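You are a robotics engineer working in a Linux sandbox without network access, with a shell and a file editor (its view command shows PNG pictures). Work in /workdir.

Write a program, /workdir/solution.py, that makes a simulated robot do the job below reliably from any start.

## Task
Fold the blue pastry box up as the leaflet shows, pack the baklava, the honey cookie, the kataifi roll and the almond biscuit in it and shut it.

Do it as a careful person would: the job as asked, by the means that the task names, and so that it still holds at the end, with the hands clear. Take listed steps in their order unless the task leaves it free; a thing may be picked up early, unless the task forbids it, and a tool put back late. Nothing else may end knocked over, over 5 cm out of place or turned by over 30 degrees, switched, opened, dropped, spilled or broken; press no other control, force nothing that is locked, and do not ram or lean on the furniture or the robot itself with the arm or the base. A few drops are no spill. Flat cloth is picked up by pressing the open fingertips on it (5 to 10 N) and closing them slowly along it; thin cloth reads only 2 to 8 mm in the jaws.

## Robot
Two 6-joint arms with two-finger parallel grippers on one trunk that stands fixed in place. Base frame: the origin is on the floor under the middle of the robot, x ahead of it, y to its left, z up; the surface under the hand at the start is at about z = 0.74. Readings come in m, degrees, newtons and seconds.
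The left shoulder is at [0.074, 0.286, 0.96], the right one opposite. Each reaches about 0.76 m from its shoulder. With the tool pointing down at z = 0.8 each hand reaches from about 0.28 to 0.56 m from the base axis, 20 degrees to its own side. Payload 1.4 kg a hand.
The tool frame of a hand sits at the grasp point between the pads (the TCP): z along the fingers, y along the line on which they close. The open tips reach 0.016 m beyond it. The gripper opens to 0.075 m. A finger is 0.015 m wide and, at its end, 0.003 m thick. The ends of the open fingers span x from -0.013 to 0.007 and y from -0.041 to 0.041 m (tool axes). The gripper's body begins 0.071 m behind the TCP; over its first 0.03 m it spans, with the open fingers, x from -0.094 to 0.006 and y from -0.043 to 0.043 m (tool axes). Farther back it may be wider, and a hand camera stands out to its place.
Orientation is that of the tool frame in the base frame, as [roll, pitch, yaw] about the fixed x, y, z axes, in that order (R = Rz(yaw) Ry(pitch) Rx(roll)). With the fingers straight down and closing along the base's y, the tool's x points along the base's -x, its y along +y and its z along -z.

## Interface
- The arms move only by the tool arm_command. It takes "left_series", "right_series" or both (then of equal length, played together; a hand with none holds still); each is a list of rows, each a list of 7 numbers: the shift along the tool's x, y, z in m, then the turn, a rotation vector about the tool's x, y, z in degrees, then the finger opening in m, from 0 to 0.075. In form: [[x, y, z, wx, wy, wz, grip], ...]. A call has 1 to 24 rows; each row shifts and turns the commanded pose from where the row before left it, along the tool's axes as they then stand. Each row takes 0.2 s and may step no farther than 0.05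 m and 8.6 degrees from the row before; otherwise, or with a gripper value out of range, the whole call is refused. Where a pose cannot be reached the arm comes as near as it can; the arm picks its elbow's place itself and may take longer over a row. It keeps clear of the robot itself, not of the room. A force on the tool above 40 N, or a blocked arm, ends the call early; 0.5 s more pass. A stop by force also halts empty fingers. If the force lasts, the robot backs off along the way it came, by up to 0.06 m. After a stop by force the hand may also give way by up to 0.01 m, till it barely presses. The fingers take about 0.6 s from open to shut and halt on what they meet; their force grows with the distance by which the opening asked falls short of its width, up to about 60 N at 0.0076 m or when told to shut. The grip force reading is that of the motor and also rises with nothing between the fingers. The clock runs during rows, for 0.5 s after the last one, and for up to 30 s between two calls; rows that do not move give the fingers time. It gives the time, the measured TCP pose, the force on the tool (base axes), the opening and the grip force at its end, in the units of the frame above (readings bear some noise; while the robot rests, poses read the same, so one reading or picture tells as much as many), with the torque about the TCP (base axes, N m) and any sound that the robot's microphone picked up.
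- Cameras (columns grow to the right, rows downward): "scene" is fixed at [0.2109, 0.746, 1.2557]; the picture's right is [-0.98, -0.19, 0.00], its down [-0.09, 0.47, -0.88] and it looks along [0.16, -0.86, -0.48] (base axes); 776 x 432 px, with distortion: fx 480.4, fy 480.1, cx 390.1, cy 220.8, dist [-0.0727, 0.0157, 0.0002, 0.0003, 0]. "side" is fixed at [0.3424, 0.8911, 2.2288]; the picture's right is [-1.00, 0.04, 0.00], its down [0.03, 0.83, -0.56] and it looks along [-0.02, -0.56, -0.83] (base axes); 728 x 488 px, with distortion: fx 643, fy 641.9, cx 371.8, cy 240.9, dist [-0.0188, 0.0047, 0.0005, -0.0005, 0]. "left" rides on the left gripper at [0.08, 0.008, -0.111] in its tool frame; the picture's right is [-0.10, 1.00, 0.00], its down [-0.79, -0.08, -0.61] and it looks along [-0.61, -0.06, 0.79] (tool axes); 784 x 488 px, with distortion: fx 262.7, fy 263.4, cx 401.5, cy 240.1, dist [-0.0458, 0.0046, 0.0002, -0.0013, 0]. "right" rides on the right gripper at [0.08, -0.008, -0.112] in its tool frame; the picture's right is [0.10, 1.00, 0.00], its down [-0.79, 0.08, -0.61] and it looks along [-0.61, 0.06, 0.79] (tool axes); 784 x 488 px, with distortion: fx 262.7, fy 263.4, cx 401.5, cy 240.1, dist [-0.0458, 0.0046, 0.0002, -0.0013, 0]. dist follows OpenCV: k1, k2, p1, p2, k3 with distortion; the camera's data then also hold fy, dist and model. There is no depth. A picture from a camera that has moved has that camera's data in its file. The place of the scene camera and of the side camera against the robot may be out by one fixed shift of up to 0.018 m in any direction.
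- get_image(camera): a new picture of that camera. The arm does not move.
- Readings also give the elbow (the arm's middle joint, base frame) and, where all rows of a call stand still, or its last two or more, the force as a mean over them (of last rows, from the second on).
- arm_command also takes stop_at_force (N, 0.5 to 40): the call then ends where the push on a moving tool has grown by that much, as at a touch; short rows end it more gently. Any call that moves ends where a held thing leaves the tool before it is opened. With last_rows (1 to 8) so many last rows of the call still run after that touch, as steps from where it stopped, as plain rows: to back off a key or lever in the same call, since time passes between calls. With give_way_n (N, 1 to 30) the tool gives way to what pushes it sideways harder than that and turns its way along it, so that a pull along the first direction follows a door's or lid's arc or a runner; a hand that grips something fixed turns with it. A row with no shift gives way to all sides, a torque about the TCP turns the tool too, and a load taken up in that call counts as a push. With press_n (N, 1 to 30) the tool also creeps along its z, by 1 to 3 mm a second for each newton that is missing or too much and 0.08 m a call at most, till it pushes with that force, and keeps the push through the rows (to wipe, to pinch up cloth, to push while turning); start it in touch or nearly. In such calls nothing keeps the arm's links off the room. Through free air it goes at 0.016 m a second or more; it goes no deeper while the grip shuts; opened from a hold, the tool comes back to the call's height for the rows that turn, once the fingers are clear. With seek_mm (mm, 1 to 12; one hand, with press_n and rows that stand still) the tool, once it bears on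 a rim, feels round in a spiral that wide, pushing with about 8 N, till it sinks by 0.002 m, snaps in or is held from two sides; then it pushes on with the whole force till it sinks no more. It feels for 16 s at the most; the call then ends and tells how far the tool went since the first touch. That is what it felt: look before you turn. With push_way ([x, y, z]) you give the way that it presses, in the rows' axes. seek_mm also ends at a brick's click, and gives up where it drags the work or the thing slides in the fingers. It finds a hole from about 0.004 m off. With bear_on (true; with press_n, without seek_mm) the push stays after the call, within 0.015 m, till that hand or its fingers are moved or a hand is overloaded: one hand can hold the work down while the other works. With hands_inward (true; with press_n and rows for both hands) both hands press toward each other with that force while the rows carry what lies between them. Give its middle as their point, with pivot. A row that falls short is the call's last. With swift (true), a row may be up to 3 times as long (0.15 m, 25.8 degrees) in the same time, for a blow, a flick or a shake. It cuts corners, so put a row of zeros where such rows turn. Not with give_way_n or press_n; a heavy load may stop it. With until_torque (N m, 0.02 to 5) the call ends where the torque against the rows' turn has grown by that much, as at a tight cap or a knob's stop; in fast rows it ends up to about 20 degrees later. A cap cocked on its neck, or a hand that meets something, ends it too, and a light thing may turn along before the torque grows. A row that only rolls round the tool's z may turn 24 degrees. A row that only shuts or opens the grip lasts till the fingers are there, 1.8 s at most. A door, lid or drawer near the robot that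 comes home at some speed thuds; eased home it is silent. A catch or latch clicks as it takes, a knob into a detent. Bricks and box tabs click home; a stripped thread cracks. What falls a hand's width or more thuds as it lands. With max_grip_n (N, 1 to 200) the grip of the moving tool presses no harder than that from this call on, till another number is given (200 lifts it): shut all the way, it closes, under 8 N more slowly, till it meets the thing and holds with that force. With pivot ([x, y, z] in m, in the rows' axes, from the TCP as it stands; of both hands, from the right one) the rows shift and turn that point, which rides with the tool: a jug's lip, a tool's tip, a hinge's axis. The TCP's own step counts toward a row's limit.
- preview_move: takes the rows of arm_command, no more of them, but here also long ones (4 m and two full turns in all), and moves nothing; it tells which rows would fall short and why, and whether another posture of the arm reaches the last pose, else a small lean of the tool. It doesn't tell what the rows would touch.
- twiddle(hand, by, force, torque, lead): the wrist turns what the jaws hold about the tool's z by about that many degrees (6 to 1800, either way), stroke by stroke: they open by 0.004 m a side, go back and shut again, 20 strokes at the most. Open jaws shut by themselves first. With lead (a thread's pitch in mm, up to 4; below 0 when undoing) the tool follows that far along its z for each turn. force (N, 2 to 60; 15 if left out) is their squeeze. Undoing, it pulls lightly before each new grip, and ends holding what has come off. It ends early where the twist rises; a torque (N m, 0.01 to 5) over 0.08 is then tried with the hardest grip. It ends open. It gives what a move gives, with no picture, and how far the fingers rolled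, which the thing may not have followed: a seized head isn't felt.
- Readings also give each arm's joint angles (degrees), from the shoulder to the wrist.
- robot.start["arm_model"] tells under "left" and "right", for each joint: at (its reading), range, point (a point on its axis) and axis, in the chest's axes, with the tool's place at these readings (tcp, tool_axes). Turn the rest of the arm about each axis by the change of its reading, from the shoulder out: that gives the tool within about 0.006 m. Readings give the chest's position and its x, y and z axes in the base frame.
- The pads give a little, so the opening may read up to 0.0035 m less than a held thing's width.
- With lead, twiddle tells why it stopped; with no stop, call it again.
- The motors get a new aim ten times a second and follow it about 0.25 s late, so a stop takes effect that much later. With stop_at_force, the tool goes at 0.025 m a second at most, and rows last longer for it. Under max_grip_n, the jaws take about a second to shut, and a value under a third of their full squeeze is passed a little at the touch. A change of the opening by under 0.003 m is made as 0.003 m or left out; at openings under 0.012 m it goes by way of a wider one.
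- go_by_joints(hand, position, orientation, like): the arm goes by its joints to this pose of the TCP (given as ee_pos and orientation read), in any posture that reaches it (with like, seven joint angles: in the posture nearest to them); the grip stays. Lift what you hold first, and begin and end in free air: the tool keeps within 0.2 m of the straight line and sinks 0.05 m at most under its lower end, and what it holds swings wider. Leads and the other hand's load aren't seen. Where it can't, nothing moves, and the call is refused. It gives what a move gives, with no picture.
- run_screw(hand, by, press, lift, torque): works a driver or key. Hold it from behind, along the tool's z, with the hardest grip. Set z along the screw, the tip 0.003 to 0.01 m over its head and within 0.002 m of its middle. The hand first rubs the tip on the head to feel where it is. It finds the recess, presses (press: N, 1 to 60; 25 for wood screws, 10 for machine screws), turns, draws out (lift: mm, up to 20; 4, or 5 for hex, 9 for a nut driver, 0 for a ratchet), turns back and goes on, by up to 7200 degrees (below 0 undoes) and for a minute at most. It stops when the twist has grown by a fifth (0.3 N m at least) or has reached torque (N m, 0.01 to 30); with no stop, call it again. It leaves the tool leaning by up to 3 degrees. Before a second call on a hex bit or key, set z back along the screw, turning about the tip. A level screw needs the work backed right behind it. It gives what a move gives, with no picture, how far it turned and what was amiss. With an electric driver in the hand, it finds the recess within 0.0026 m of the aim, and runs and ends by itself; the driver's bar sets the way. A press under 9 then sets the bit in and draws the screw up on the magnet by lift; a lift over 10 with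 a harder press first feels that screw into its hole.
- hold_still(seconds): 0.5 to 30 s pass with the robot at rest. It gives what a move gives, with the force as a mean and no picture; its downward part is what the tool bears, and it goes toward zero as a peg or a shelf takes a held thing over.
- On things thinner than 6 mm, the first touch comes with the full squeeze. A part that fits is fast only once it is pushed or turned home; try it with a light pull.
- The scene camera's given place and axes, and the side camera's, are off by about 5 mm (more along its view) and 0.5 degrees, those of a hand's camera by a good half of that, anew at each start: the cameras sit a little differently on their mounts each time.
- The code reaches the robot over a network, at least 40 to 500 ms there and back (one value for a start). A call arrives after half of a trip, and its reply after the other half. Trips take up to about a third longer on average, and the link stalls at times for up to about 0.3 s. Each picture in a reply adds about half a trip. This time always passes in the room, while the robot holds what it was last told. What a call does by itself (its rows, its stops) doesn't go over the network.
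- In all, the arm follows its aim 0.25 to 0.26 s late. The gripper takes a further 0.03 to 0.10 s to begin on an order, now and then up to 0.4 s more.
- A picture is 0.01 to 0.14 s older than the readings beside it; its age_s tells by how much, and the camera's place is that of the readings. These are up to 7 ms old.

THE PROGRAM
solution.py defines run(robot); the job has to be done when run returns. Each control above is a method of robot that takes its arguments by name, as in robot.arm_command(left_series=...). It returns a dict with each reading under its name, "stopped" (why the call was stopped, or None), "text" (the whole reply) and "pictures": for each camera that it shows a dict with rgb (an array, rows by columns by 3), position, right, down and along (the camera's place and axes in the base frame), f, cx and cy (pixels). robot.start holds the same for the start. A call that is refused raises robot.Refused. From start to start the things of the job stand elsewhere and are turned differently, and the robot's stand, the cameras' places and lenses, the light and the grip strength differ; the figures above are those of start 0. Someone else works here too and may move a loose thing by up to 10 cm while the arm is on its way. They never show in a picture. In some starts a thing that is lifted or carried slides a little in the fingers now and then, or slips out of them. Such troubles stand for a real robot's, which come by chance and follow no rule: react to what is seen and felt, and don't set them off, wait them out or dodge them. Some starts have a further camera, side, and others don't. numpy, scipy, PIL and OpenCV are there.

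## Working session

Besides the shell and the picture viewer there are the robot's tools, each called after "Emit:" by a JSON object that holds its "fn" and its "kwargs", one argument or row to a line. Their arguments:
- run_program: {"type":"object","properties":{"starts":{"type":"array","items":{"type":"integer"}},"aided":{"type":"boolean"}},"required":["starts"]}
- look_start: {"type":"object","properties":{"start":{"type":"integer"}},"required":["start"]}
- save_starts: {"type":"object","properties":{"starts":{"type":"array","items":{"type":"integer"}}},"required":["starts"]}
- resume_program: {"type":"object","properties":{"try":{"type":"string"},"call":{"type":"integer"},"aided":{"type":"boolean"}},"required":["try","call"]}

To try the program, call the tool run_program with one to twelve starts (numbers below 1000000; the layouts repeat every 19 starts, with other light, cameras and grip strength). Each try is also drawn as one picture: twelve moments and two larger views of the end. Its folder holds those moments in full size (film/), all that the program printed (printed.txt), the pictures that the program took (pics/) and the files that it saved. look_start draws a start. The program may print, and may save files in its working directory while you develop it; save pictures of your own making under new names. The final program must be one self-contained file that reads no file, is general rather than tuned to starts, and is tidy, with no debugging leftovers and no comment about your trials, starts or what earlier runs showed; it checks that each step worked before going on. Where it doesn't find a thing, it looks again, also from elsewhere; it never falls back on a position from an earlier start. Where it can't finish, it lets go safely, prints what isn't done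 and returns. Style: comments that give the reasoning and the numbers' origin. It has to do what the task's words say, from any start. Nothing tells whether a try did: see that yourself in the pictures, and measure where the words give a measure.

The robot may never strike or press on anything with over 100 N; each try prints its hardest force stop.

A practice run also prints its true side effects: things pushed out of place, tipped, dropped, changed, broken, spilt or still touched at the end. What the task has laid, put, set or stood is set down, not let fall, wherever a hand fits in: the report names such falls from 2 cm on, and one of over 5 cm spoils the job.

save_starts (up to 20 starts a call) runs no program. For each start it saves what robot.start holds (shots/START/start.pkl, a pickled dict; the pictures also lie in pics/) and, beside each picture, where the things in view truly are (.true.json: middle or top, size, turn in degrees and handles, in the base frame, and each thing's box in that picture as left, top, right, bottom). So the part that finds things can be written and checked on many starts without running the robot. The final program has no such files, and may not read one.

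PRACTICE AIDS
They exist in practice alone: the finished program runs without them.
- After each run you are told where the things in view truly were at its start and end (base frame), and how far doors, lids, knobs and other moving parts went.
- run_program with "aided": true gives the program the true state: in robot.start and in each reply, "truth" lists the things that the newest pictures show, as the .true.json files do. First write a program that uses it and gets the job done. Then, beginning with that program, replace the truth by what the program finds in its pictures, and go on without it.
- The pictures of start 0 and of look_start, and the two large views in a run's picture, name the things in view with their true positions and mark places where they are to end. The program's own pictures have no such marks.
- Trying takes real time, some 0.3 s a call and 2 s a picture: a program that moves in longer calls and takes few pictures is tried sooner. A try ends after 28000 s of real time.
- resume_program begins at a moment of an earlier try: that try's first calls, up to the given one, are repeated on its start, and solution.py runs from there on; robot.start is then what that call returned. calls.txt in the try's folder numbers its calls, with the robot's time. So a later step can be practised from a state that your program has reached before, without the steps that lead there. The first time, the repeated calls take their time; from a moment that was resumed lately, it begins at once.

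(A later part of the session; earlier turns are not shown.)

Emit:
{"fn": "run_program", "kwargs": {
  "starts": [101,102,104,105,106,107,109,110,113,115]
}}

```text
start 101: the program ran to its end; ended at 898 s after 469 calls; force stops 0; side effects: none; picture: runs/106_start101/film.png
truly, at the start (base frame, m): blue pastry box middle [0.348, 0.141, 0.741], turned 113.0 degrees; baklava middle [0.406, 0.396, 0.759], turned 42.0 degrees; blue pastry box inside top [0.344, 0.14, 0.742], turned 113.0 degrees; honey cookie middle [0.36, 0.456, 0.759], turned 35.0 degrees; kataifi roll middle [0.497, -0.289, 0.759], turned 119.0 degrees; almond biscuit middle [0.434, -0.332, 0.759], turned 126.0 degrees; blue pastry box right outer wall middle [0.298, 0.257, 0.741], turned to 0.0 degrees (shut 90.0, open 0.0); blue pastry box right wall top middle [0.287, 0.282, 0.741], turned to 0.0 degrees (shut 90.0, open 0.0); blue pastry box right front ear middle [0.371, 0.283, 0.741], turned to -0.0 degrees (shut 90.0, open 0.0); blue pastry box right inner wall middle [0.277, 0.307, 0.741], turned to 0.0 degrees (shut 90.0, open 0.0); blue pastry box right back ear middle [0.229, 0.223, 0.741], turned to 0.0 degrees (shut 90.0, open 0.0); blue pastry box front wall middle [0.42, 0.172, 0.741], turned to 0.0 degrees (shut 90.0, open 0.0); blue pastry box back wall middle [0.276, 0.11, 0.741], turned to -0.0 degrees (shut 90.0, open 0.0); blue pastry box right lid wing middle [0.159, 0.181, 0.741], turned to 0.0 degrees (shut 90.0, open 0.0); oblong sweet dish middle [0.383, 0.426, 0.745], turned 38.0 degrees; blue pastry box lid middle [0.205, 0.08, 0.741], turned to -0.0 degrees (shut 90.0, open 0.0)
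truly, at the end (base frame, m): blue pastry box middle [0.401, 0.004, 0.741], turned -92.0 degrees; baklava middle [0.415, 0.025, 0.756], turned -3.0 degrees; blue pastry box inside top [0.405, 0.003, 0.742], turned -92.0 degrees; honey cookie middle [0.392, 0.069, 0.756], turned -1.0 degrees; kataifi roll middle [0.418, -0.02, 0.756], turned 178.0 degrees; almond biscuit middle [0.381, -0.059, 0.756], turned 178.0 degrees; blue pastry box right wall top middle [0.397, -0.095, 0.791], turned to 90.2 degrees (shut 90.0, open 0.0); blue pastry box left wall top middle [0.404, 0.102, 0.791], turned to 90.5 degrees (shut 90.0, open 0.0); blue pastry box right front ear middle [0.366, -0.094, 0.765], turned to 89.5 degrees (shut 90.0, open 0.0); blue pastry box right outer wall middle [0.397, -0.097, 0.766], turned to 89.5 degrees (shut 90.0, open 0.0); blue pastry box left front ear middle [0.374, 0.103, 0.765], turned to 90.0 degrees (shut 90.0, open 0.0); blue pastry box right lid wing middle [0.396, -0.086, 0.771], turned to 99.1 degrees (shut 90.0, open 0.0); blue pastry box right inner wall middle [0.397, -0.092, 0.766], turned to 89.0 degrees (shut 90.0, open 0.0); blue pastry box left outer wall middle [0.404, 0.105, 0.766], turned to 89.5 degrees (shut 90.0, open 0.0); blue pastry box left lid wing middle [0.403, 0.093, 0.771], turned to 98.7 degrees (shut 90.0, open 0.0); blue pastry box left inner wall middle [0.404, 0.099, 0.766], turned to 88.8 degrees (shut 90.0, open 0.0)
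truly, parts that move: blue pastry box right outer wall turns from 90 (shut) to 0 (open) degrees: 0 at the start, 0 to 90.6 on the way, 89.5 at the end; blue pastry box right wall top turns from 90 (shut) to 0 (open) degrees: 0 at the start, -0.2 to 100.5 on the way, 90.2 at the end; blue pastry box right front ear turns from 90 (shut) to 0 (open) degrees: -0 at the start, -27.7 to 172 on the way, 89.5 at the end; blue pastry box right inner wall turns from 90 (shut) to 0 (open) degrees: 0 at the start, 0 to 107.9 on the way, 89 at the end; blue pastry box right back ear turns from 90 (shut) to 0 (open) degrees: 0 at the start, 0 to 172 on the way, 89.5 at the end; blue pastry box front wall turns from 90 (shut) to 0 (open) degrees: 0 at the start, 0 to 150 on the way, 89.1 at the end; blue pastry box back wall turns from 90 (shut) to 0 (open) degrees: -0 at the start, -0.3 to 91.5 on the way, 91.4 at the end; blue pastry box right lid wing turns from 90 (shut) to 0 (open) degrees: 0 at the start, -1.5 to 172 on the way, 99.1 at the end
Done: raise the back wall
Done: raise the front wall
Done: fold in the right ears
Done: fold in the left ears
Done: lock the right end
Done: lock the left end
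Done: fold the left wing
Done: fold the right wing
Done: fold the tuck flap
Done: pack the baklava
Done: pack the honey cookie
Done: pack the kataifi roll
Done: pack the almond biscuit
Done: shut the lid
The box is folded, packed and shut.

start 102: the program ran to its end; ended at 757 s after 453 calls; force stops 0; side effects: none; picture: runs/106_start102/film.png
truly, at the start (base frame, m): blue pastry box middle [0.431, -0.013, 0.741], turned 109.0 degrees; baklava middle [0.446, 0.33, 0.759], turned -154.0 degrees; blue pastry box inside top [0.427, -0.014, 0.742], turned 109.0 degrees; honey cookie middle [0.474, 0.259, 0.759], turned -161.0 degrees; kataifi roll middle [0.515, -0.463, 0.759], turned 64.0 degrees; almond biscuit middle [0.445, -0.435, 0.759], turned 71.0 degrees; blue pastry box right back ear middle [0.319, 0.077, 0.741], turned to 0.0 degrees (shut 90.0, open 0.0); blue pastry box left lid wing middle [0.317, -0.169, 0.741], turned to 0.0 degrees (shut 90.0, open 0.0); blue pastry box right outer wall middle [0.391, 0.106, 0.741], turned to 0.0 degrees (shut 90.0, open 0.0); blue pastry box right wall top middle [0.382, 0.132, 0.741], turned to 0.0 degrees (shut 90.0, open 0.0); blue pastry box left back ear middle [0.397, -0.153, 0.741], turned to 0.0 degrees (shut 90.0, open 0.0); blue pastry box right inner wall middle [0.374, 0.158, 0.741], turned to 0.0 degrees (shut 90.0, open 0.0); blue pastry box right lid wing middle [0.246, 0.041, 0.741], turned to 0.0 degrees (shut 90.0, open 0.0); blue pastry box back wall middle [0.357, -0.038, 0.741], turned to -0.0 degrees (shut 90.0, open 0.0); blue pastry box right front ear middle [0.465, 0.127, 0.741], turned to -0.0 degrees (shut 90.0, open 0.0); blue pastry box left wall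 top middle [0.48, -0.158, 0.741], turned to 0.0 degrees (shut 90.0, open 0.0)
truly, at the end (base frame, m): blue pastry box middle [0.405, -0.03, 0.741], turned -90.0 degrees; baklava middle [0.422, -0.012, 0.756], turned -179.0 degrees; blue pastry box inside top [0.409, -0.03, 0.742], turned -90.0 degrees; honey cookie middle [0.388, 0.033, 0.756], turned -178.0 degrees; blue pastry box left wall top middle [0.405, 0.068, 0.791], turned to 89.4 degrees (shut 90.0, open 0.0); blue pastry box right wall top middle [0.405, -0.129, 0.791], turned to 89.2 degrees (shut 90.0, open 0.0); blue pastry box left front ear middle [0.374, 0.068, 0.765], turned to 89.9 degrees (shut 90.0, open 0.0); blue pastry box right front ear middle [0.374, -0.129, 0.765], turned to 89.5 degrees (shut 90.0, open 0.0); blue pastry box left outer wall middle [0.405, 0.071, 0.766], turned to 89.5 degrees (shut 90.0, open 0.0); blue pastry box left lid wing middle [0.403, 0.06, 0.771], turned to 97.4 degrees (shut 90.0, open 0.0); blue pastry box right outer wall middle [0.405, -0.131, 0.766], turned to 89.5 degrees (shut 90.0, open 0.0); blue pastry box left inner wall middle [0.405, 0.066, 0.767], turned to 89.9 degrees (shut 90.0, open 0.0); blue pastry box right lid wing middle [0.403, -0.12, 0.771], turned to 98.2 degrees (shut 90.0, open 0.0); blue pastry box right inner wall middle [0.405, -0.126, 0.767], turned to 90.1 degrees (shut 90.0, open 0.0); blue pastry box left back ear middle [0.435, 0.068, 0.764], turned to 90.1 degrees (shut 90.0, open 0.0); blue pastry box right back ear middle [0.434, -0.129, 0.764], turned to 89.5 degrees (shut 90.0, open 0.0)
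truly, parts that move: blue pastry box right back ear turns from 90 (shut) to 0 (open) degrees: 0 at the start, 0 to 172 on the way, 89.5 at the end; blue pastry box left lid wing turns from 90 (shut) to 0 (open) degrees: 0 at the start, -0.1 to 172 on the way, 97.4 at the end; blue pastry box right outer wall turns from 90 (shut) to 0 (open) degrees: 0 at the start, 0 to 90.6 on the way, 89.5 at the end; blue pastry box right wall top turns from 90 (shut) to 0 (open) degrees: 0 at the start, -0.2 to 102.7 on the way, 89.2 at the end; blue pastry box left back ear turns from 90 (shut) to 0 (open) degrees: 0 at the start, 0 to 172 on the way, 90.1 at the end; blue pastry box right inner wall turns from 90 (shut) to 0 (open) degrees: 0 at the start, 0 to 106.3 on the way, 90.1 at the end; blue pastry box right lid wing turns from 90 (shut) to 0 (open) degrees: 0 at the start, -1.5 to 172 on the way, 98.2 at the end; blue pastry box back wall turns from 90 (shut) to 0 (open) degrees: -0 at the start, -0.1 to 91.5 on the way, 91.5 at the end
Done: raise the back wall
Done: raise the front wall
Done: fold in the right ears
Done: fold in the left ears
Done: lock the right end
Done: lock the left end
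Done: fold the left wing
Done: fold the right wing
Done: fold the tuck flap
Done: pack the baklava
Done: pack the honey cookie
Done: pack the kataifi roll
Done: pack the almond biscuit
Done: shut the lid
The box is folded, packed and shut.

start 104: the program ran to its end; ended at 727 s after 465 calls; force stops 0; side effects: none; picture: runs/106_start104/film.png
truly, at the start (base frame, m): blue pastry box middle [0.332, 0.025, 0.741], turned -109.0 degrees; baklava middle [0.379, 0.373, 0.759], turned -178.0 degrees; blue pastry box inside top [0.336, 0.023, 0.742], turned -109.0 degrees; honey cookie middle [0.376, 0.297, 0.759], turned 175.0 degrees; kataifi roll middle [0.429, -0.354, 0.759], turned 114.0 degrees; almond biscuit middle [0.363, -0.39, 0.759], turned 121.0 degrees; blue pastry box left front ear middle [0.298, 0.164, 0.741], turned to -0.0 degrees (shut 90.0, open 0.0); blue pastry box left outer wall middle [0.372, 0.144, 0.741], turned to 0.0 degrees (shut 90.0, open 0.0); blue pastry box front wall middle [0.258, 0.049, 0.741], turned to 0.0 degrees (shut 90.0, open 0.0); blue pastry box left wall top middle [0.381, 0.17, 0.741], turned to 0.0 degrees (shut 90.0, open 0.0); blue pastry box right wall top middle [0.284, -0.121, 0.741], turned to 0.0 degrees (shut 90.0, open 0.0); blue pastry box right outer wall middle [0.292, -0.095, 0.741], turned to 0.0 degrees (shut 90.0, open 0.0); blue pastry box right inner wall middle [0.275, -0.146, 0.741], turned to 0.0 degrees (shut 90.0, open 0.0); blue pastry box right back ear middle [0.367, -0.115, 0.741], turned to 0.0 degrees (shut 90.0, open 0.0); blue pastry box left inner wall middle [0.39, 0.195, 0.741], turned to 0.0 degrees (shut 90.0, open 0.0); blue pastry box left back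 ear middle [0.444, 0.115, 0.741], turned to 0.0 degrees (shut 90.0, open 0.0)
truly, at the end (base frame, m): blue pastry box middle [0.397, 0.002, 0.741], turned -90.0 degrees; baklava middle [0.417, 0.023, 0.756], turned 180.0 degrees; blue pastry box inside top [0.401, 0.002, 0.742], turned -90.0 degrees; honey cookie middle [0.385, 0.066, 0.756], turned -179.0 degrees; kataifi roll middle [0.417, -0.023, 0.756], turned -178.0 degrees; almond biscuit middle [0.38, -0.062, 0.756], turned -180.0 degrees; blue pastry box left wall top middle [0.397, 0.1, 0.791], turned to 90.3 degrees (shut 90.0, open 0.0); blue pastry box right wall top middle [0.397, -0.097, 0.791], turned to 89.6 degrees (shut 90.0, open 0.0); blue pastry box left front ear middle [0.366, 0.1, 0.765], turned to 90.0 degrees (shut 90.0, open 0.0); blue pastry box left outer wall middle [0.397, 0.103, 0.766], turned to 89.5 degrees (shut 90.0, open 0.0); blue pastry box right front ear middle [0.367, -0.097, 0.765], turned to 89.5 degrees (shut 90.0, open 0.0); blue pastry box left lid wing middle [0.396, 0.091, 0.771], turned to 98.7 degrees (shut 90.0, open 0.0); blue pastry box left inner wall middle [0.397, 0.098, 0.766], turned to 90.0 degrees (shut 90.0, open 0.0); blue pastry box right outer wall middle [0.397, -0.099, 0.766], turned to 89.5 degrees (shut 90.0, open 0.0); blue pastry box right lid wing middle [0.396, -0.088, 0.771], turned to 97.5 degrees (shut 90.0, open 0.0); blue pastry box right inner wall middle [0.397, -0.094, 0.767], turned to 89.6 degrees (shut 90.0, open 0.0)
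truly, parts that move: blue pastry box left front ear turns from 90 (shut) to 0 (open) degrees: -0 at the start, -42.1 to 172 on the way, 90 at the end; blue pastry box left outer wall turns from 90 (shut) to 0 (open) degrees: 0 at the start, -0.1 to 90.5 on the way, 89.5 at the end; blue pastry box front wall turns from 90 (shut) to 0 (open) degrees: 0 at the start, 0 to 153.3 on the way, 89 at the end; blue pastry box left wall top turns from 90 (shut) to 0 (open) degrees: 0 at the start, 0 to 101.8 on the way, 90.3 at the end; blue pastry box right wall top turns from 90 (shut) to 0 (open) degrees: 0 at the start, -0.2 to 102.7 on the way, 89.6 at the end; blue pastry box right outer wall turns from 90 (shut) to 0 (open) degrees: 0 at the start, 0 to 90.6 on the way, 89.5 at the end; blue pastry box right inner wall turns from 90 (shut) to 0 (open) degrees: 0 at the start, 0 to 107.2 on the way, 89.6 at the end; blue pastry box right back ear turns from 90 (shut) to 0 (open) degrees: 0 at the start, 0 to 172 on the way, 89.5 at the end
Done: raise the back wall
Done: raise the front wall
Done: fold in the right ears
Done: fold in the left ears
Done: lock the right end
Done: lock the left end
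Done: fold the left wing
Done: fold the right wing
Done: fold the tuck flap
Done: pack the baklava
Done: pack the honey cookie
Broken off: a move was stopped.
Not yet done: pack the kataifi roll
Done: pack the kataifi roll
Done: pack the almond biscuit
Done: shut the lid
The box is folded, packed and shut.

start 105: the program ran to its end; ended at 699 s after 426 calls; force stops 0; side effects: none; picture: runs/106_start105/film.png
truly, at the start (base frame, m): blue pastry box middle [0.402, -0.079, 0.741], turned -103.0 degrees; baklava middle [0.374, 0.339, 0.759], turned -45.0 degrees; blue pastry box inside top [0.406, -0.08, 0.742], turned -103.0 degrees; honey cookie middle [0.432, 0.388, 0.759], turned -52.0 degrees; kataifi roll middle [0.513, -0.35, 0.759], turned -148.0 degrees; almond biscuit middle [0.559, -0.411, 0.759], turned -141.0 degrees; blue pastry box right outer wall middle [0.373, -0.202, 0.741], turned to 0.0 degrees (shut 90.0, open 0.0); blue pastry box right wall top middle [0.367, -0.229, 0.741], turned to 0.0 degrees (shut 90.0, open 0.0); blue pastry box right front ear middle [0.299, -0.18, 0.741], turned to -0.0 degrees (shut 90.0, open 0.0); blue pastry box right inner wall middle [0.361, -0.255, 0.741], turned to 0.0 degrees (shut 90.0, open 0.0); blue pastry box right back ear middle [0.449, -0.215, 0.741], turned to 0.0 degrees (shut 90.0, open 0.0); blue pastry box front wall middle [0.325, -0.062, 0.741], turned to 0.0 degrees (shut 90.0, open 0.0); blue pastry box left front ear middle [0.354, 0.056, 0.741], turned to -0.0 degrees (shut 90.0, open 0.0); blue pastry box back wall middle [0.478, -0.097, 0.741], turned to -0.0 degrees (shut 90.0, open 0.0); blue pastry box right lid wing middle [0.531, -0.223, 0.741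], turned to 0.0 degrees (shut 90.0, open 0.0); blue pastry box left outer wall middle [0.43, 0.043, 0.741], turned to 0.0 degrees (shut 90.0, open 0.0)
truly, at the end (base frame, m): blue pastry box middle [0.409, 0.003, 0.741], turned -87.0 degrees; baklava middle [0.43, 0.025, 0.756], turned 6.0 degrees; blue pastry box inside top [0.413, 0.003, 0.742], turned -87.0 degrees; honey cookie middle [0.395, 0.066, 0.756], turned 2.0 degrees; almond biscuit middle [0.392, -0.062, 0.756], turned -176.0 degrees; blue pastry box left wall top middle [0.405, 0.101, 0.791], turned to 89.5 degrees (shut 90.0, open 0.0); blue pastry box right wall top middle [0.414, -0.096, 0.791], turned to 89.8 degrees (shut 90.0, open 0.0); blue pastry box left front ear middle [0.374, 0.1, 0.765], turned to 89.7 degrees (shut 90.0, open 0.0); blue pastry box left outer wall middle [0.404, 0.104, 0.766], turned to 89.5 degrees (shut 90.0, open 0.0); blue pastry box right outer wall middle [0.414, -0.098, 0.766], turned to 89.5 degrees (shut 90.0, open 0.0); blue pastry box right lid wing middle [0.412, -0.087, 0.771], turned to 97.2 degrees (shut 90.0, open 0.0); blue pastry box left lid wing middle [0.404, 0.093, 0.771], turned to 98.0 degrees (shut 90.0, open 0.0); blue pastry box left inner wall middle [0.405, 0.099, 0.767], turned to 89.7 degrees (shut 90.0, open 0.0); blue pastry box right inner wall middle [0.414, -0.093, 0.767], turned to 89.3 degrees (shut 90.0, open 0.0); blue pastry box left back ear middle [0.434, 0.103, 0.764], turned to 89.7 degrees (shut 90.0, open 0.0); blue pastry box lid middle [0.409, 0.003, 0.789], turned to 90.8 degrees (shut 90.0, open 0.0)
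truly, parts that move: blue pastry box right outer wall turns from 90 (shut) to 0 (open) degrees: 0 at the start, 0 to 90.6 on the way, 89.5 at the end; blue pastry box right wall top turns from 90 (shut) to 0 (open) degrees: 0 at the start, -0.3 to 101.3 on the way, 89.8 at the end; blue pastry box right front ear turns from 90 (shut) to 0 (open) degrees: -0 at the start, -29.8 to 172 on the way, 89.5 at the end; blue pastry box right inner wall turns from 90 (shut) to 0 (open) degrees: 0 at the start, 0 to 107.4 on the way, 89.3 at the end; blue pastry box right back ear turns from 90 (shut) to 0 (open) degrees: 0 at the start, 0 to 172 on the way, 89.5 at the end; blue pastry box front wall turns from 90 (shut) to 0 (open) degrees: 0 at the start, 0 to 150.6 on the way, 89 at the end; blue pastry box left front ear turns from 90 (shut) to 0 (open) degrees: -0 at the start, -29.8 to 172 on the way, 89.7 at the end; blue pastry box back wall turns from 90 (shut) to 0 (open) degrees: -0 at the start, -0 to 91.5 on the way, 91.5 at the end
Done: raise the back wall
Done: raise the front wall
Done: fold in the right ears
Done: fold in the left ears
Done: lock the right end
Done: lock the left end
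Done: fold the left wing
Done: fold the right wing
Done: fold the tuck flap
Done: pack the baklava
Done: pack the honey cookie
Done: pack the kataifi roll
Done: pack the almond biscuit
Done: shut the lid
The box is folded, packed and shut.

start 106: the program ran to its end; ended at 769 s after 463 calls; force stops 0; side effects: none; picture: runs/106_start106/film.png
truly, at the start (base frame, m): blue pastry box middle [0.373, 0.065, 0.741], turned 63.0 degrees; baklava middle [0.43, 0.388, 0.759], turned -67.0 degrees; blue pastry box inside top [0.37, 0.067, 0.742], turned 63.0 degrees; honey cookie middle [0.502, 0.413, 0.759], turned -74.0 degrees; kataifi roll middle [0.336, -0.371, 0.759], turned -126.0 degrees; almond biscuit middle [0.401, -0.41, 0.759], turned -119.0 degrees; blue pastry box left inner wall middle [0.292, -0.095, 0.741], turned to 0.0 degrees (shut 90.0, open 0.0); blue pastry box left wall top middle [0.304, -0.071, 0.741], turned to 0.0 degrees (shut 90.0, open 0.0); blue pastry box left outer wall middle [0.316, -0.047, 0.741], turned to 0.0 degrees (shut 90.0, open 0.0); blue pastry box left back ear middle [0.25, -0.008, 0.741], turned to 0.0 degrees (shut 90.0, open 0.0); blue pastry box back wall middle [0.303, 0.101, 0.741], turned to -0.0 degrees (shut 90.0, open 0.0); blue pastry box lid middle [0.234, 0.136, 0.741], turned to -0.0 degrees (shut 90.0, open 0.0); blue pastry box right back ear middle [0.359, 0.209, 0.741], turned to 0.0 degrees (shut 90.0, open 0.0); blue pastry box left front ear middle [0.387, -0.078, 0.741], turned to -0.0 degrees (shut 90.0, open 0.0); blue pastry box right lid wing middle [0.282, 0.236, 0.741], turned to 0.0 degrees (shut 90.0, open 0.0); blue pastry box left lid wing middle [0.182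, 0.038, 0.741], turned to 0.0 degrees (shut 90.0, open 0.0)
truly, at the end (base frame, m): blue pastry box middle [0.376, -0.004, 0.741], turned -90.0 degrees; baklava middle [0.392, 0.019, 0.756], turned 178.0 degrees; blue pastry box inside top [0.38, -0.004, 0.742], turned -90.0 degrees; honey cookie middle [0.357, 0.061, 0.756], turned -180.0 degrees; kataifi roll middle [0.394, -0.027, 0.756], turned -179.0 degrees; almond biscuit middle [0.359, -0.069, 0.756], turned 180.0 degrees; blue pastry box left wall top middle [0.375, 0.095, 0.791], turned to 89.6 degrees (shut 90.0, open 0.0); blue pastry box right wall top middle [0.376, -0.102, 0.791], turned to 89.3 degrees (shut 90.0, open 0.0); blue pastry box left front ear middle [0.344, 0.095, 0.765], turned to 89.5 degrees (shut 90.0, open 0.0); blue pastry box left outer wall middle [0.375, 0.097, 0.766], turned to 89.5 degrees (shut 90.0, open 0.0); blue pastry box right front ear middle [0.346, -0.102, 0.765], turned to 89.5 degrees (shut 90.0, open 0.0); blue pastry box left lid wing middle [0.374, 0.086, 0.771], turned to 98.3 degrees (shut 90.0, open 0.0); blue pastry box left inner wall middle [0.375, 0.092, 0.767], turned to 89.6 degrees (shut 90.0, open 0.0); blue pastry box right outer wall middle [0.376, -0.105, 0.766], turned to 89.5 degrees (shut 90.0, open 0.0); blue pastry box right lid wing middle [0.375, -0.094, 0.771], turned to 96.1 degrees (shut 90.0, open 0.0); blue pastry box right inner wall middle [0.376, -0.099, 0.767], turned to 89.9 degrees (shut 90.0, open 0.0)
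truly, parts that move: blue pastry box left inner wall turns from 90 (shut) to 0 (open) degrees: 0 at the start, 0 to 107.5 on the way, 89.6 at the end; blue pastry box left wall top turns from 90 (shut) to 0 (open) degrees: 0 at the start, 0 to 103 on the way, 89.6 at the end; blue pastry box left outer wall turns from 90 (shut) to 0 (open) degrees: 0 at the start, -0.1 to 90.5 on the way, 89.5 at the end; blue pastry box left back ear turns from 90 (shut) to 0 (open) degrees: 0 at the start, -1 to 172 on the way, 89.5 at the end; blue pastry box back wall turns from 90 (shut) to 0 (open) degrees: -0 at the start, -0.1 to 91.5 on the way, 91.4 at the end; blue pastry box lid turns from 90 (shut) to 0 (open) degrees: -0 at the start, -56.3 to 90.8 on the way, 90.8 at the end; blue pastry box right back ear turns from 90 (shut) to 0 (open) degrees: 0 at the start, 0 to 172 on the way, 89.5 at the end; blue pastry box left front ear turns from 90 (shut) to 0 (open) degrees: -0 at the start, -27.6 to 172 on the way, 89.5 at the end
Done: raise the back wall
Done: raise the front wall
Done: fold in the right ears
Done: fold in the left ears
Done: lock the right end
Done: lock the left end
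Done: fold the left wing
Done: fold the right wing
Done: fold the tuck flap
Done: pack the baklava
Done: pack the honey cookie
Done: pack the kataifi roll
Done: pack the almond biscuit
Done: shut the lid
The box is folded, packed and shut.

start 107: the program ran to its end; ended at 760 s after 452 calls; force stops 0; side effects: none; picture: runs/106_start107/film.png
truly, at the start (base frame, m): blue pastry box middle [0.355, -0.088, 0.741], turned 73.0 degrees; baklava middle [0.412, 0.285, 0.759], turned -98.0 degrees; blue pastry box inside top [0.351, -0.086, 0.742], turned 73.0 degrees; honey cookie middle [0.486, 0.27, 0.759], turned -105.0 degrees; kataifi roll middle [0.513, -0.38, 0.759], turned -133.0 degrees; almond biscuit middle [0.572, -0.427, 0.759], turned -126.0 degrees; blue pastry box right back ear middle [0.317, 0.051, 0.741], turned to 0.0 degrees (shut 90.0, open 0.0); blue pastry box right inner wall middle [0.407, 0.085, 0.741], turned to 0.0 degrees (shut 90.0, open 0.0); blue pastry box right wall top middle [0.399, 0.059, 0.741], turned to -0.0 degrees (shut 90.0, open 0.0); blue pastry box right outer wall middle [0.392, 0.033, 0.741], turned to -0.0 degrees (shut 90.0, open 0.0); blue pastry box right lid wing middle [0.236, 0.064, 0.741], turned to 0.0 degrees (shut 90.0, open 0.0); blue pastry box left back ear middle [0.246, -0.182, 0.741], turned to 0.0 degrees (shut 90.0, open 0.0); blue pastry box left outer wall middle [0.319, -0.208, 0.741], turned to 0.0 degrees (shut 90.0, open 0.0); blue pastry box right front ear middle [0.464, 0.007, 0.741], turned to -0.0 degrees (shut 90.0, open 0.0); blue pastry box back wall middle [0.28, -0.065, 0.741], turned to -0.0 degrees (shut 90.0, open 0.0); blue pastry box left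 wall top middle [0.311, -0.234, 0.741], turned to 0.0 degrees (shut 90.0, open 0.0)
truly, at the end (base frame, m): blue pastry box middle [0.41, -0.003, 0.741], turned -89.0 degrees; baklava middle [0.427, 0.016, 0.756], turned -172.0 degrees; honey cookie middle [0.394, 0.063, 0.756], turned -179.0 degrees; kataifi roll middle [0.43, -0.026, 0.756], turned -176.0 degrees; almond biscuit middle [0.397, -0.069, 0.756], turned -179.0 degrees; blue pastry box left wall top middle [0.407, 0.096, 0.791], turned to 90.2 degrees (shut 90.0, open 0.0); blue pastry box right wall top middle [0.412, -0.102, 0.791], turned to 90.6 degrees (shut 90.0, open 0.0); blue pastry box left front ear middle [0.377, 0.095, 0.765], turned to 89.6 degrees (shut 90.0, open 0.0); blue pastry box left outer wall middle [0.407, 0.098, 0.766], turned to 89.5 degrees (shut 90.0, open 0.0); blue pastry box left lid wing middle [0.406, 0.087, 0.771], turned to 98.2 degrees (shut 90.0, open 0.0); blue pastry box right outer wall middle [0.412, -0.104, 0.766], turned to 89.5 degrees (shut 90.0, open 0.0); blue pastry box left inner wall middle [0.408, 0.093, 0.766], turned to 89.1 degrees (shut 90.0, open 0.0); blue pastry box right lid wing middle [0.41, -0.093, 0.771], turned to 96.4 degrees (shut 90.0, open 0.0); blue pastry box right inner wall middle [0.412, -0.099, 0.766], turned to 88.6 degrees (shut 90.0, open 0.0); blue pastry box left back ear middle [0.437, 0.096, 0.764], turned to 89.6 degrees (shut 90.0, open 0.0); oblong sweet dish middle [0.451, 0.281, 0.745], turned -100.0 degrees
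truly, parts that move: blue pastry box right back ear turns from 90 (shut) to 0 (open) degrees: 0 at the start, 0 to 172 on the way, 89.5 at the end; blue pastry box right inner wall turns from 90 (shut) to 0 (open) degrees: 0 at the start, 0 to 105.4 on the way, 88.6 at the end; blue pastry box right wall top turns from 90 (shut) to 0 (open) degrees: -0 at the start, -0.4 to 102.8 on the way, 90.6 at the end; blue pastry box right outer wall turns from 90 (shut) to 0 (open) degrees: -0 at the start, -0.1 to 90.5 on the way, 89.5 at the end; blue pastry box right lid wing turns from 90 (shut) to 0 (open) degrees: 0 at the start, -1.3 to 169 on the way, 96.4 at the end; blue pastry box left back ear turns from 90 (shut) to 0 (open) degrees: 0 at the start, 0 to 172 on the way, 89.6 at the end; blue pastry box left outer wall turns from 90 (shut) to 0 (open) degrees: 0 at the start, 0 to 90.5 on the way, 89.5 at the end; blue pastry box right front ear turns from 90 (shut) to 0 (open) degrees: -0 at the start, -34.1 to 172 on the way, 89.5 at the end
Beginning again: the left arm cannot reach.
Done: raise the back wall
Done: raise the front wall
Done: fold in the right ears
Done: fold in the left ears
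Done: lock the right end
Done: lock the left end
Done: fold the left wing
Done: fold the right wing
Done: fold the tuck flap
Done: pack the baklava
Done: pack the honey cookie
Done: pack the kataifi roll
Done: pack the almond biscuit
Done: shut the lid
The box is folded, packed and shut.

start 109: the program ran to its end; ended at 721 s after 428 calls; force stops 0; side effects: none; picture: runs/106_start109/film.png
truly, at the start (base frame, m): blue pastry box middle [0.413, -0.104, 0.741], turned -69.0 degrees; baklava middle [0.424, 0.279, 0.759], turned -76.0 degrees; blue pastry box inside top [0.417, -0.103, 0.742], turned -69.0 degrees; honey cookie middle [0.499, 0.293, 0.759], turned -83.0 degrees; kataifi roll middle [0.409, -0.474, 0.759], turned -52.0 degrees; almond biscuit middle [0.465, -0.422, 0.759], turned -45.0 degrees; blue pastry box right front ear middle [0.385, -0.245, 0.741], turned to -0.0 degrees (shut 90.0, open 0.0); blue pastry box front wall middle [0.34, -0.132, 0.741], turned to 0.0 degrees (shut 90.0, open 0.0); blue pastry box right outer wall middle [0.458, -0.222, 0.741], turned to 0.0 degrees (shut 90.0, open 0.0); blue pastry box left inner wall middle [0.349, 0.064, 0.741], turned to 0.0 degrees (shut 90.0, open 0.0); blue pastry box right wall top middle [0.468, -0.247, 0.741], turned to 0.0 degrees (shut 90.0, open 0.0); blue pastry box left wall top middle [0.358, 0.039, 0.741], turned to 0.0 degrees (shut 90.0, open 0.0); blue pastry box left front ear middle [0.298, -0.018, 0.741], turned to -0.0 degrees (shut 90.0, open 0.0); blue pastry box right inner wall middle [0.478, -0.272, 0.741], turned to 0.0 degrees (shut 90.0, open 0.0); blue pastry box left outer wall middle [0.368, 0.013, 0.741], turned to 0.0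 degrees (shut 90.0, open 0.0); blue pastry box left back ear middle [0.442, 0.037, 0.741], turned to 0.0 degrees (shut 90.0, open 0.0)
truly, at the end (base frame, m): blue pastry box middle [0.401, -0.008, 0.741], turned -86.0 degrees; baklava middle [0.415, 0.018, 0.756], turned 2.0 degrees; blue pastry box inside top [0.405, -0.007, 0.742], turned -86.0 degrees; honey cookie middle [0.378, 0.055, 0.756], turned -177.0 degrees; kataifi roll middle [0.422, -0.023, 0.756], turned 3.0 degrees; almond biscuit middle [0.395, -0.07, 0.756], turned 4.0 degrees; blue pastry box left wall top middle [0.393, 0.091, 0.791], turned to 88.6 degrees (shut 90.0, open 0.0); blue pastry box right wall top middle [0.408, -0.106, 0.791], turned to 89.8 degrees (shut 90.0, open 0.0); blue pastry box right front ear middle [0.377, -0.108, 0.765], turned to 89.5 degrees (shut 90.0, open 0.0); blue pastry box left outer wall middle [0.393, 0.093, 0.766], turned to 89.5 degrees (shut 90.0, open 0.0); blue pastry box right outer wall middle [0.408, -0.108, 0.766], turned to 89.5 degrees (shut 90.0, open 0.0); blue pastry box left front ear middle [0.363, 0.088, 0.765], turned to 89.6 degrees (shut 90.0, open 0.0); blue pastry box right lid wing middle [0.406, -0.097, 0.771], turned to 98.3 degrees (shut 90.0, open 0.0); blue pastry box left lid wing middle [0.393, 0.082, 0.771], turned to 98.2 degrees (shut 90.0, open 0.0); blue pastry box left inner wall middle [0.394, 0.088, 0.767], turned to 91.0 degrees (shut 90.0, open 0.0); blue pastry box right inner wall middle [0.408, -0.103, 0.767], turned to 89.4 degrees (shut 90.0, open 0.0)
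truly, parts that move: blue pastry box right front ear turns from 90 (shut) to 0 (open) degrees: -0 at the start, -46.5 to 172 on the way, 89.5 at the end; blue pastry box front wall turns from 90 (shut) to 0 (open) degrees: 0 at the start, 0 to 154.3 on the way, 89.1 at the end; blue pastry box right outer wall turns from 90 (shut) to 0 (open) degrees: 0 at the start, 0 to 90.5 on the way, 89.5 at the end; blue pastry box left inner wall turns from 90 (shut) to 0 (open) degrees: 0 at the start, 0 to 108.4 on the way, 91 at the end; blue pastry box right wall top turns from 90 (shut) to 0 (open) degrees: 0 at the start, -0.3 to 102.7 on the way, 89.8 at the end; blue pastry box left wall top turns from 90 (shut) to 0 (open) degrees: 0 at the start, 0 to 102.6 on the way, 88.6 at the end; blue pastry box left front ear turns from 90 (shut) to 0 (open) degrees: -0 at the start, -46.5 to 172 on the way, 89.6 at the end; blue pastry box right inner wall turns from 90 (shut) to 0 (open) degrees: 0 at the start, 0 to 106.6 on the way, 89.4 at the end
Done: raise the back wall
Done: raise the front wall
Done: fold in the right ears
Done: fold in the left ears
Done: lock the right end
Done: lock the left end
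Done: fold the left wing
Done: fold the right wing
Done: fold the tuck flap
Done: pack the baklava
Done: pack the honey cookie
Done: pack the kataifi roll
Done: pack the almond biscuit
Done: shut the lid
The box is folded, packed and shut.

start 110: the program ran to its end; ended at 742 s after 417 calls; force stops 0; side effects: none; picture: runs/106_start110/film.png
truly, at the start (base frame, m): blue pastry box middle [0.432, 0.101, 0.741], turned -78.0 degrees; baklava middle [0.458, 0.452, 0.759], turned 138.0 degrees; blue pastry box inside top [0.436, 0.102, 0.742], turned -78.0 degrees; honey cookie middle [0.403, 0.399, 0.759], turned 131.0 degrees; kataifi roll middle [0.512, -0.27, 0.759], turned -85.0 degrees; almond biscuit middle [0.587, -0.256, 0.759], turned -78.0 degrees; blue pastry box left front ear middle [0.331, 0.204, 0.741], turned to -0.0 degrees (shut 90.0, open 0.0); blue pastry box right front ear middle [0.383, -0.034, 0.741], turned to -0.0 degrees (shut 90.0, open 0.0); blue pastry box left wall top middle [0.4, 0.251, 0.741], turned to 0.0 degrees (shut 90.0, open 0.0); blue pastry box left outer wall middle [0.406, 0.224, 0.741], turned to 0.0 degrees (shut 90.0, open 0.0); blue pastry box left inner wall middle [0.394, 0.277, 0.741], turned to 0.0 degrees (shut 90.0, open 0.0); blue pastry box right wall top middle [0.465, -0.049, 0.741], turned to 0.0 degrees (shut 90.0, open 0.0); blue pastry box right outer wall middle [0.459, -0.022, 0.741], turned to 0.0 degrees (shut 90.0, open 0.0); blue pastry box right inner wall middle [0.471, -0.075, 0.741], turned to 0.0 degrees (shut 90.0, open 0.0); blue pastry box front wall middle [0.356, 0.085, 0.741], turned to 0.0 degrees (shut 90.0, open 0.0); blue pastry box left back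 ear middle [0.482, 0.236, 0.741], turned to 0.0 degrees (shut 90.0, open 0.0)
truly, at the end (base frame, m): blue pastry box middle [0.407, 0.004, 0.741], turned -86.0 degrees; baklava middle [0.424, 0.027, 0.756], turned -175.0 degrees; blue pastry box inside top [0.411, 0.004, 0.742], turned -86.0 degrees; honey cookie middle [0.388, 0.067, 0.756], turned -175.0 degrees; kataifi roll middle [0.424, -0.017, 0.756], turned -175.0 degrees; almond biscuit middle [0.4, -0.063, 0.756], turned -175.0 degrees; blue pastry box left wall top middle [0.4, 0.102, 0.791], turned to 88.7 degrees (shut 90.0, open 0.0); blue pastry box right wall top middle [0.415, -0.095, 0.791], turned to 89.3 degrees (shut 90.0, open 0.0); blue pastry box left outer wall middle [0.4, 0.104, 0.766], turned to 89.5 degrees (shut 90.0, open 0.0); blue pastry box right front ear middle [0.384, -0.097, 0.765], turned to 89.5 degrees (shut 90.0, open 0.0); blue pastry box left front ear middle [0.369, 0.1, 0.765], turned to 89.5 degrees (shut 90.0, open 0.0); blue pastry box left lid wing middle [0.399, 0.093, 0.771], turned to 98.1 degrees (shut 90.0, open 0.0); blue pastry box left inner wall middle [0.4, 0.099, 0.767], turned to 90.6 degrees (shut 90.0, open 0.0); blue pastry box right outer wall middle [0.415, -0.097, 0.766], turned to 89.5 degrees (shut 90.0, open 0.0); blue pastry box right lid wing middle [0.413, -0.086, 0.771], turned to 98.1 degrees (shut 90.0, open 0.0); blue pastry box right inner wall middle [0.415, -0.092, 0.767], turned to 89.9 degrees (shut 90.0, open 0.0)
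truly, parts that move: blue pastry box left front ear turns from 90 (shut) to 0 (open) degrees: -0 at the start, -37.2 to 172 on the way, 89.5 at the end; blue pastry box right front ear turns from 90 (shut) to 0 (open) degrees: -0 at the start, -37.2 to 172 on the way, 89.5 at the end; blue pastry box left wall top turns from 90 (shut) to 0 (open) degrees: 0 at the start, 0 to 101.5 on the way, 88.7 at the end; blue pastry box left outer wall turns from 90 (shut) to 0 (open) degrees: 0 at the start, 0 to 90.5 on the way, 89.5 at the end; blue pastry box left inner wall turns from 90 (shut) to 0 (open) degrees: 0 at the start, 0 to 107.4 on the way, 90.6 at the end; blue pastry box right wall top turns from 90 (shut) to 0 (open) degrees: 0 at the start, -0.2 to 102.1 on the way, 89.3 at the end; blue pastry box right outer wall turns from 90 (shut) to 0 (open) degrees: 0 at the start, -0.1 to 90.6 on the way, 89.5 at the end; blue pastry box right inner wall turns from 90 (shut) to 0 (open) degrees: 0 at the start, 0 to 107.6 on the way, 89.9 at the end
Done: raise the back wall
Done: raise the front wall
Done: fold in the right ears
Done: fold in the left ears
Done: lock the right end
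Done: lock the left end
Done: fold the left wing
Done: fold the right wing
Done: fold the tuck flap
Done: pack the baklava
Done: pack the honey cookie
Done: pack the kataifi roll
Done: pack the almond biscuit
Done: shut the lid
The box is folded, packed and shut.

start 113: the program ran to its end; ended at 768 s after 416 calls; force stops 0; side effects: none; picture: runs/106_start113/film.png
truly, at the start (base frame, m): blue pastry box middle [0.408, -0.043, 0.741], turned -97.0 degrees; baklava middle [0.404, 0.317, 0.759], turned -5.0 degrees; blue pastry box inside top [0.412, -0.044, 0.742], turned -97.0 degrees; honey cookie middle [0.416, 0.392, 0.759], turned -12.0 degrees; kataifi roll middle [0.539, -0.394, 0.759], turned -2.0 degrees; almond biscuit middle [0.536, -0.318, 0.759], turned 5.0 degrees; blue pastry box right wall top middle [0.388, -0.195, 0.741], turned to 0.0 degrees (shut 90.0, open 0.0); blue pastry box right inner wall middle [0.385, -0.222, 0.741], turned to 0.0 degrees (shut 90.0, open 0.0); blue pastry box right front ear middle [0.316, -0.154, 0.741], turned to -0.0 degrees (shut 90.0, open 0.0); blue pastry box right outer wall middle [0.392, -0.168, 0.741], turned to 0.0 degrees (shut 90.0, open 0.0); blue pastry box left front ear middle [0.348, 0.087, 0.741], turned to -0.0 degrees (shut 90.0, open 0.0); blue pastry box left inner wall middle [0.431, 0.136, 0.741], turned to 0.0 degrees (shut 90.0, open 0.0); blue pastry box left wall top middle [0.428, 0.109, 0.741], turned to 0.0 degrees (shut 90.0, open 0.0); blue pastry box left outer wall middle [0.424, 0.082, 0.741], turned to 0.0 degrees (shut 90.0, open 0.0); blue pastry box right back ear middle [0.469, -0.173, 0.741], turned to 0.0 degrees (shut 90.0, open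 0.0); blue pastry box front wall middle [0.331, -0.033, 0.741], turned to 0.0 degrees (shut 90.0, open 0.0)
truly, at the end (base frame, m): blue pastry box middle [0.406, 0.003, 0.741], turned -86.0 degrees; baklava middle [0.424, 0.026, 0.756], turned 3.0 degrees; blue pastry box inside top [0.41, 0.003, 0.742], turned -86.0 degrees; kataifi roll middle [0.424, -0.016, 0.756], turned 2.0 degrees; almond biscuit middle [0.393, -0.062, 0.756], turned 4.0 degrees; blue pastry box left wall top middle [0.399, 0.101, 0.791], turned to 90.4 degrees (shut 90.0, open 0.0); blue pastry box right wall top middle [0.412, -0.096, 0.791], turned to 90.1 degrees (shut 90.0, open 0.0); blue pastry box left outer wall middle [0.399, 0.104, 0.766], turned to 89.5 degrees (shut 90.0, open 0.0); blue pastry box left front ear middle [0.369, 0.099, 0.765], turned to 89.5 degrees (shut 90.0, open 0.0); blue pastry box right front ear middle [0.381, -0.097, 0.765], turned to 89.5 degrees (shut 90.0, open 0.0); blue pastry box left lid wing middle [0.399, 0.092, 0.771], turned to 99.3 degrees (shut 90.0, open 0.0); blue pastry box left inner wall middle [0.4, 0.099, 0.766], turned to 88.8 degrees (shut 90.0, open 0.0); blue pastry box right outer wall middle [0.412, -0.098, 0.766], turned to 89.5 degrees (shut 90.0, open 0.0); blue pastry box right lid wing middle [0.41, -0.087, 0.771], turned to 97.6 degrees (shut 90.0, open 0.0); blue pastry box right inner wall middle [0.412, -0.093, 0.766], turned to 89.1 degrees (shut 90.0, open 0.0); blue pastry box left back ear middle [0.429, 0.103, 0.764], turned to 89.5 degrees (shut 90.0, open 0.0)
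truly, parts that move: blue pastry box right wall top turns from 90 (shut) to 0 (open) degrees: 0 at the start, -0.3 to 101.5 on the way, 90.1 at the end; blue pastry box right inner wall turns from 90 (shut) to 0 (open) degrees: 0 at the start, 0 to 107.7 on the way, 89.1 at the end; blue pastry box right front ear turns from 90 (shut) to 0 (open) degrees: -0 at the start, -27.7 to 172 on the way, 89.5 at the end; blue pastry box right outer wall turns from 90 (shut) to 0 (open) degrees: 0 at the start, 0 to 90.6 on the way, 89.5 at the end; blue pastry box left front ear turns from 90 (shut) to 0 (open) degrees: -0 at the start, -27.7 to 172 on the way, 89.5 at the end; blue pastry box left inner wall turns from 90 (shut) to 0 (open) degrees: 0 at the start, 0 to 107.5 on the way, 88.8 at the end; blue pastry box left wall top turns from 90 (shut) to 0 (open) degrees: 0 at the start, -0.3 to 103.1 on the way, 90.4 at the end; blue pastry box left outer wall turns from 90 (shut) to 0 (open) degrees: 0 at the start, 0 to 90.5 on the way, 89.5 at the end
Done: raise the back wall
Done: raise the front wall
Done: fold in the right ears
Done: fold in the left ears
Done: lock the right end
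Done: lock the left end
Done: fold the left wing
Done: fold the right wing
Done: fold the tuck flap
Done: pack the baklava
Done: pack the honey cookie
Done: pack the kataifi roll
Done: pack the almond biscuit
Done: shut the lid
The box is folded, packed and shut.

start 115: the program ran to its end; ended at 713 s after 449 calls; force stops 0; side effects: none; picture: runs/106_start115/film.png
truly, at the start (base frame, m): blue pastry box middle [0.255, 0.116, 0.741], turned -116.0 degrees; baklava middle [0.353, 0.498, 0.759], turned 115.0 degrees; blue pastry box inside top [0.259, 0.114, 0.742], turned -116.0 degrees; honey cookie middle [0.282, 0.47, 0.759], turned 108.0 degrees; kataifi roll middle [0.235, -0.262, 0.759], turned -152.0 degrees; almond biscuit middle [0.276, -0.326, 0.759], turned -145.0 degrees; oblong sweet dish middle [0.317, 0.484, 0.745], turned 111.0 degrees; blue pastry box left inner wall middle [0.335, 0.277, 0.741], turned to 0.0 degrees (shut 90.0, open 0.0); oblong sweet dish middle [0.256, -0.294, 0.745], turned -147.0 degrees; blue pastry box left wall top middle [0.323, 0.253, 0.741], turned to 0.0 degrees (shut 90.0, open 0.0); blue pastry box left front ear middle [0.24, 0.259, 0.741], turned to -0.0 degrees (shut 90.0, open 0.0); blue pastry box left outer wall middle [0.311, 0.229, 0.741], turned to 0.0 degrees (shut 90.0, open 0.0); blue pastry box left back ear middle [0.378, 0.191, 0.741], turned to 0.0 degrees (shut 90.0, open 0.0); hopper lid middle [0.34, 0.655, 0.754], turned 0.0 degrees; blue pastry box left lid wing middle [0.446, 0.145, 0.741], turned to 0.0 degrees (shut 90.0, open 0.0); blue pastry box front wall middle [0.185, 0.151, 0.741], turned to 0.0 degrees (shut 90.0, open 0.0)
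truly, at the end (base frame, m): blue pastry box middle [0.384, -0.003, 0.741], turned -91.0 degrees; baklava middle [0.402, 0.015, 0.756], turned 1.0 degrees; blue pastry box inside top [0.388, -0.003, 0.742], turned -91.0 degrees; honey cookie middle [0.375, 0.06, 0.756], turned -2.0 degrees; kataifi roll middle [0.408, -0.028, 0.756], turned 179.0 degrees; almond biscuit middle [0.373, -0.066, 0.756], turned -179.0 degrees; blue pastry box left wall top middle [0.386, 0.095, 0.791], turned to 88.7 degrees (shut 90.0, open 0.0); blue pastry box right wall top middle [0.382, -0.102, 0.791], turned to 89.2 degrees (shut 90.0, open 0.0); blue pastry box left front ear middle [0.355, 0.096, 0.765], turned to 89.9 degrees (shut 90.0, open 0.0); blue pastry box left outer wall middle [0.386, 0.098, 0.766], turned to 89.5 degrees (shut 90.0, open 0.0); blue pastry box right outer wall middle [0.382, -0.104, 0.766], turned to 89.5 degrees (shut 90.0, open 0.0); blue pastry box left lid wing middle [0.384, 0.087, 0.771], turned to 98.0 degrees (shut 90.0, open 0.0); blue pastry box right lid wing middle [0.381, -0.094, 0.771], turned to 94.8 degrees (shut 90.0, open 0.0); blue pastry box left inner wall middle [0.386, 0.093, 0.767], turned to 90.6 degrees (shut 90.0, open 0.0); blue pastry box right inner wall middle [0.382, -0.099, 0.767], turned to 90.0 degrees (shut 90.0, open 0.0); blue pastry box right back ear middle [0.412, -0.102, 0.764], turned to 89.5 degrees (shut 90.0, open 0.0)
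truly, parts that move: blue pastry box left inner wall turns from 90 (shut) to 0 (open) degrees: 0 at the start, 0 to 104 on the way, 90.6 at the end; blue pastry box left wall top turns from 90 (shut) to 0 (open) degrees: 0 at the start, 0 to 103 on the way, 88.7 at the end; blue pastry box left front ear turns from 90 (shut) to 0 (open) degrees: -0 at the start, -36.3 to 172 on the way, 89.9 at the end; blue pastry box left outer wall turns from 90 (shut) to 0 (open) degrees: 0 at the start, -0.1 to 90.5 on the way, 89.5 at the end; blue pastry box left back ear turns from 90 (shut) to 0 (open) degrees: 0 at the start, -1.5 to 172 on the way, 90 at the end; blue pastry box left lid wing turns from 90 (shut) to 0 (open) degrees: 0 at the start, 0 to 172 on the way, 98 at the end; blue pastry box front wall turns from 90 (shut) to 0 (open) degrees: 0 at the start, 0 to 152 on the way, 89 at the end; blue pastry box back wall turns from 90 (shut) to 0 (open) degrees: -0 at the start, -0 to 91.5 on the way, 91.5 at the end
Done: raise the back wall
Done: raise the front wall
Done: fold in the right ears
Done: fold in the left ears
Done: lock the right end
Done: lock the left end
Done: fold the left wing
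Done: fold the right wing
Done: fold the tuck flap
Done: pack the baklava
Done: pack the honey cookie
Done: pack the kataifi roll
Done: pack the almond biscuit
Done: shut the lid
The box is folded, packed and shut.
```

```bash
cd /workdir/runs; for d in 106_*; do echo "== $d: $(grep -c '^Done' $d/printed.txt) $(grep -v '^Done' $d/printed.txt | tr '\n' '|' | cut -c1-400)"; done
```

```text
== 106_start101: 14 The box is folded, packed and shut.|
== 106_start102: 14 The box is folded, packed and shut.|
== 106_start104: 14 Broken off: a move was stopped.|Not yet done: pack the kataifi roll|The box is folded, packed and shut.|
== 106_start105: 14 The box is folded, packed and shut.|
== 106_start106: 14 The box is folded, packed and shut.|
== 106_start107: 14 Beginning again: the left arm cannot reach.|The box is folded, packed and shut.|
== 106_start109: 14 The box is folded, packed and shut.|
== 106_start110: 14 The box is folded, packed and shut.|
== 106_start113: 14 The box is folded, packed and shut.|
== 106_start115: 14 The box is folded, packed and shut.|
```

```bash
cd /workdir/runs; ls 106_start101 106_start101/film | head -40; python3 -c "
from PIL import Image; print(Image.open('106_start101/film.png').size)"
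```

```text
106_start101:
calls.txt
film
film.png
pics
printed.txt
solution.py

106_start101/film:
00_0s.png
01_43s.png
02_73s.png
03_116s.png
04_154s.png
05_232s.png
06_289s.png
07_399s.png
08_498s.png
09_689s.png
10_807s.png
11_898s.png
(1280, 1000)
```

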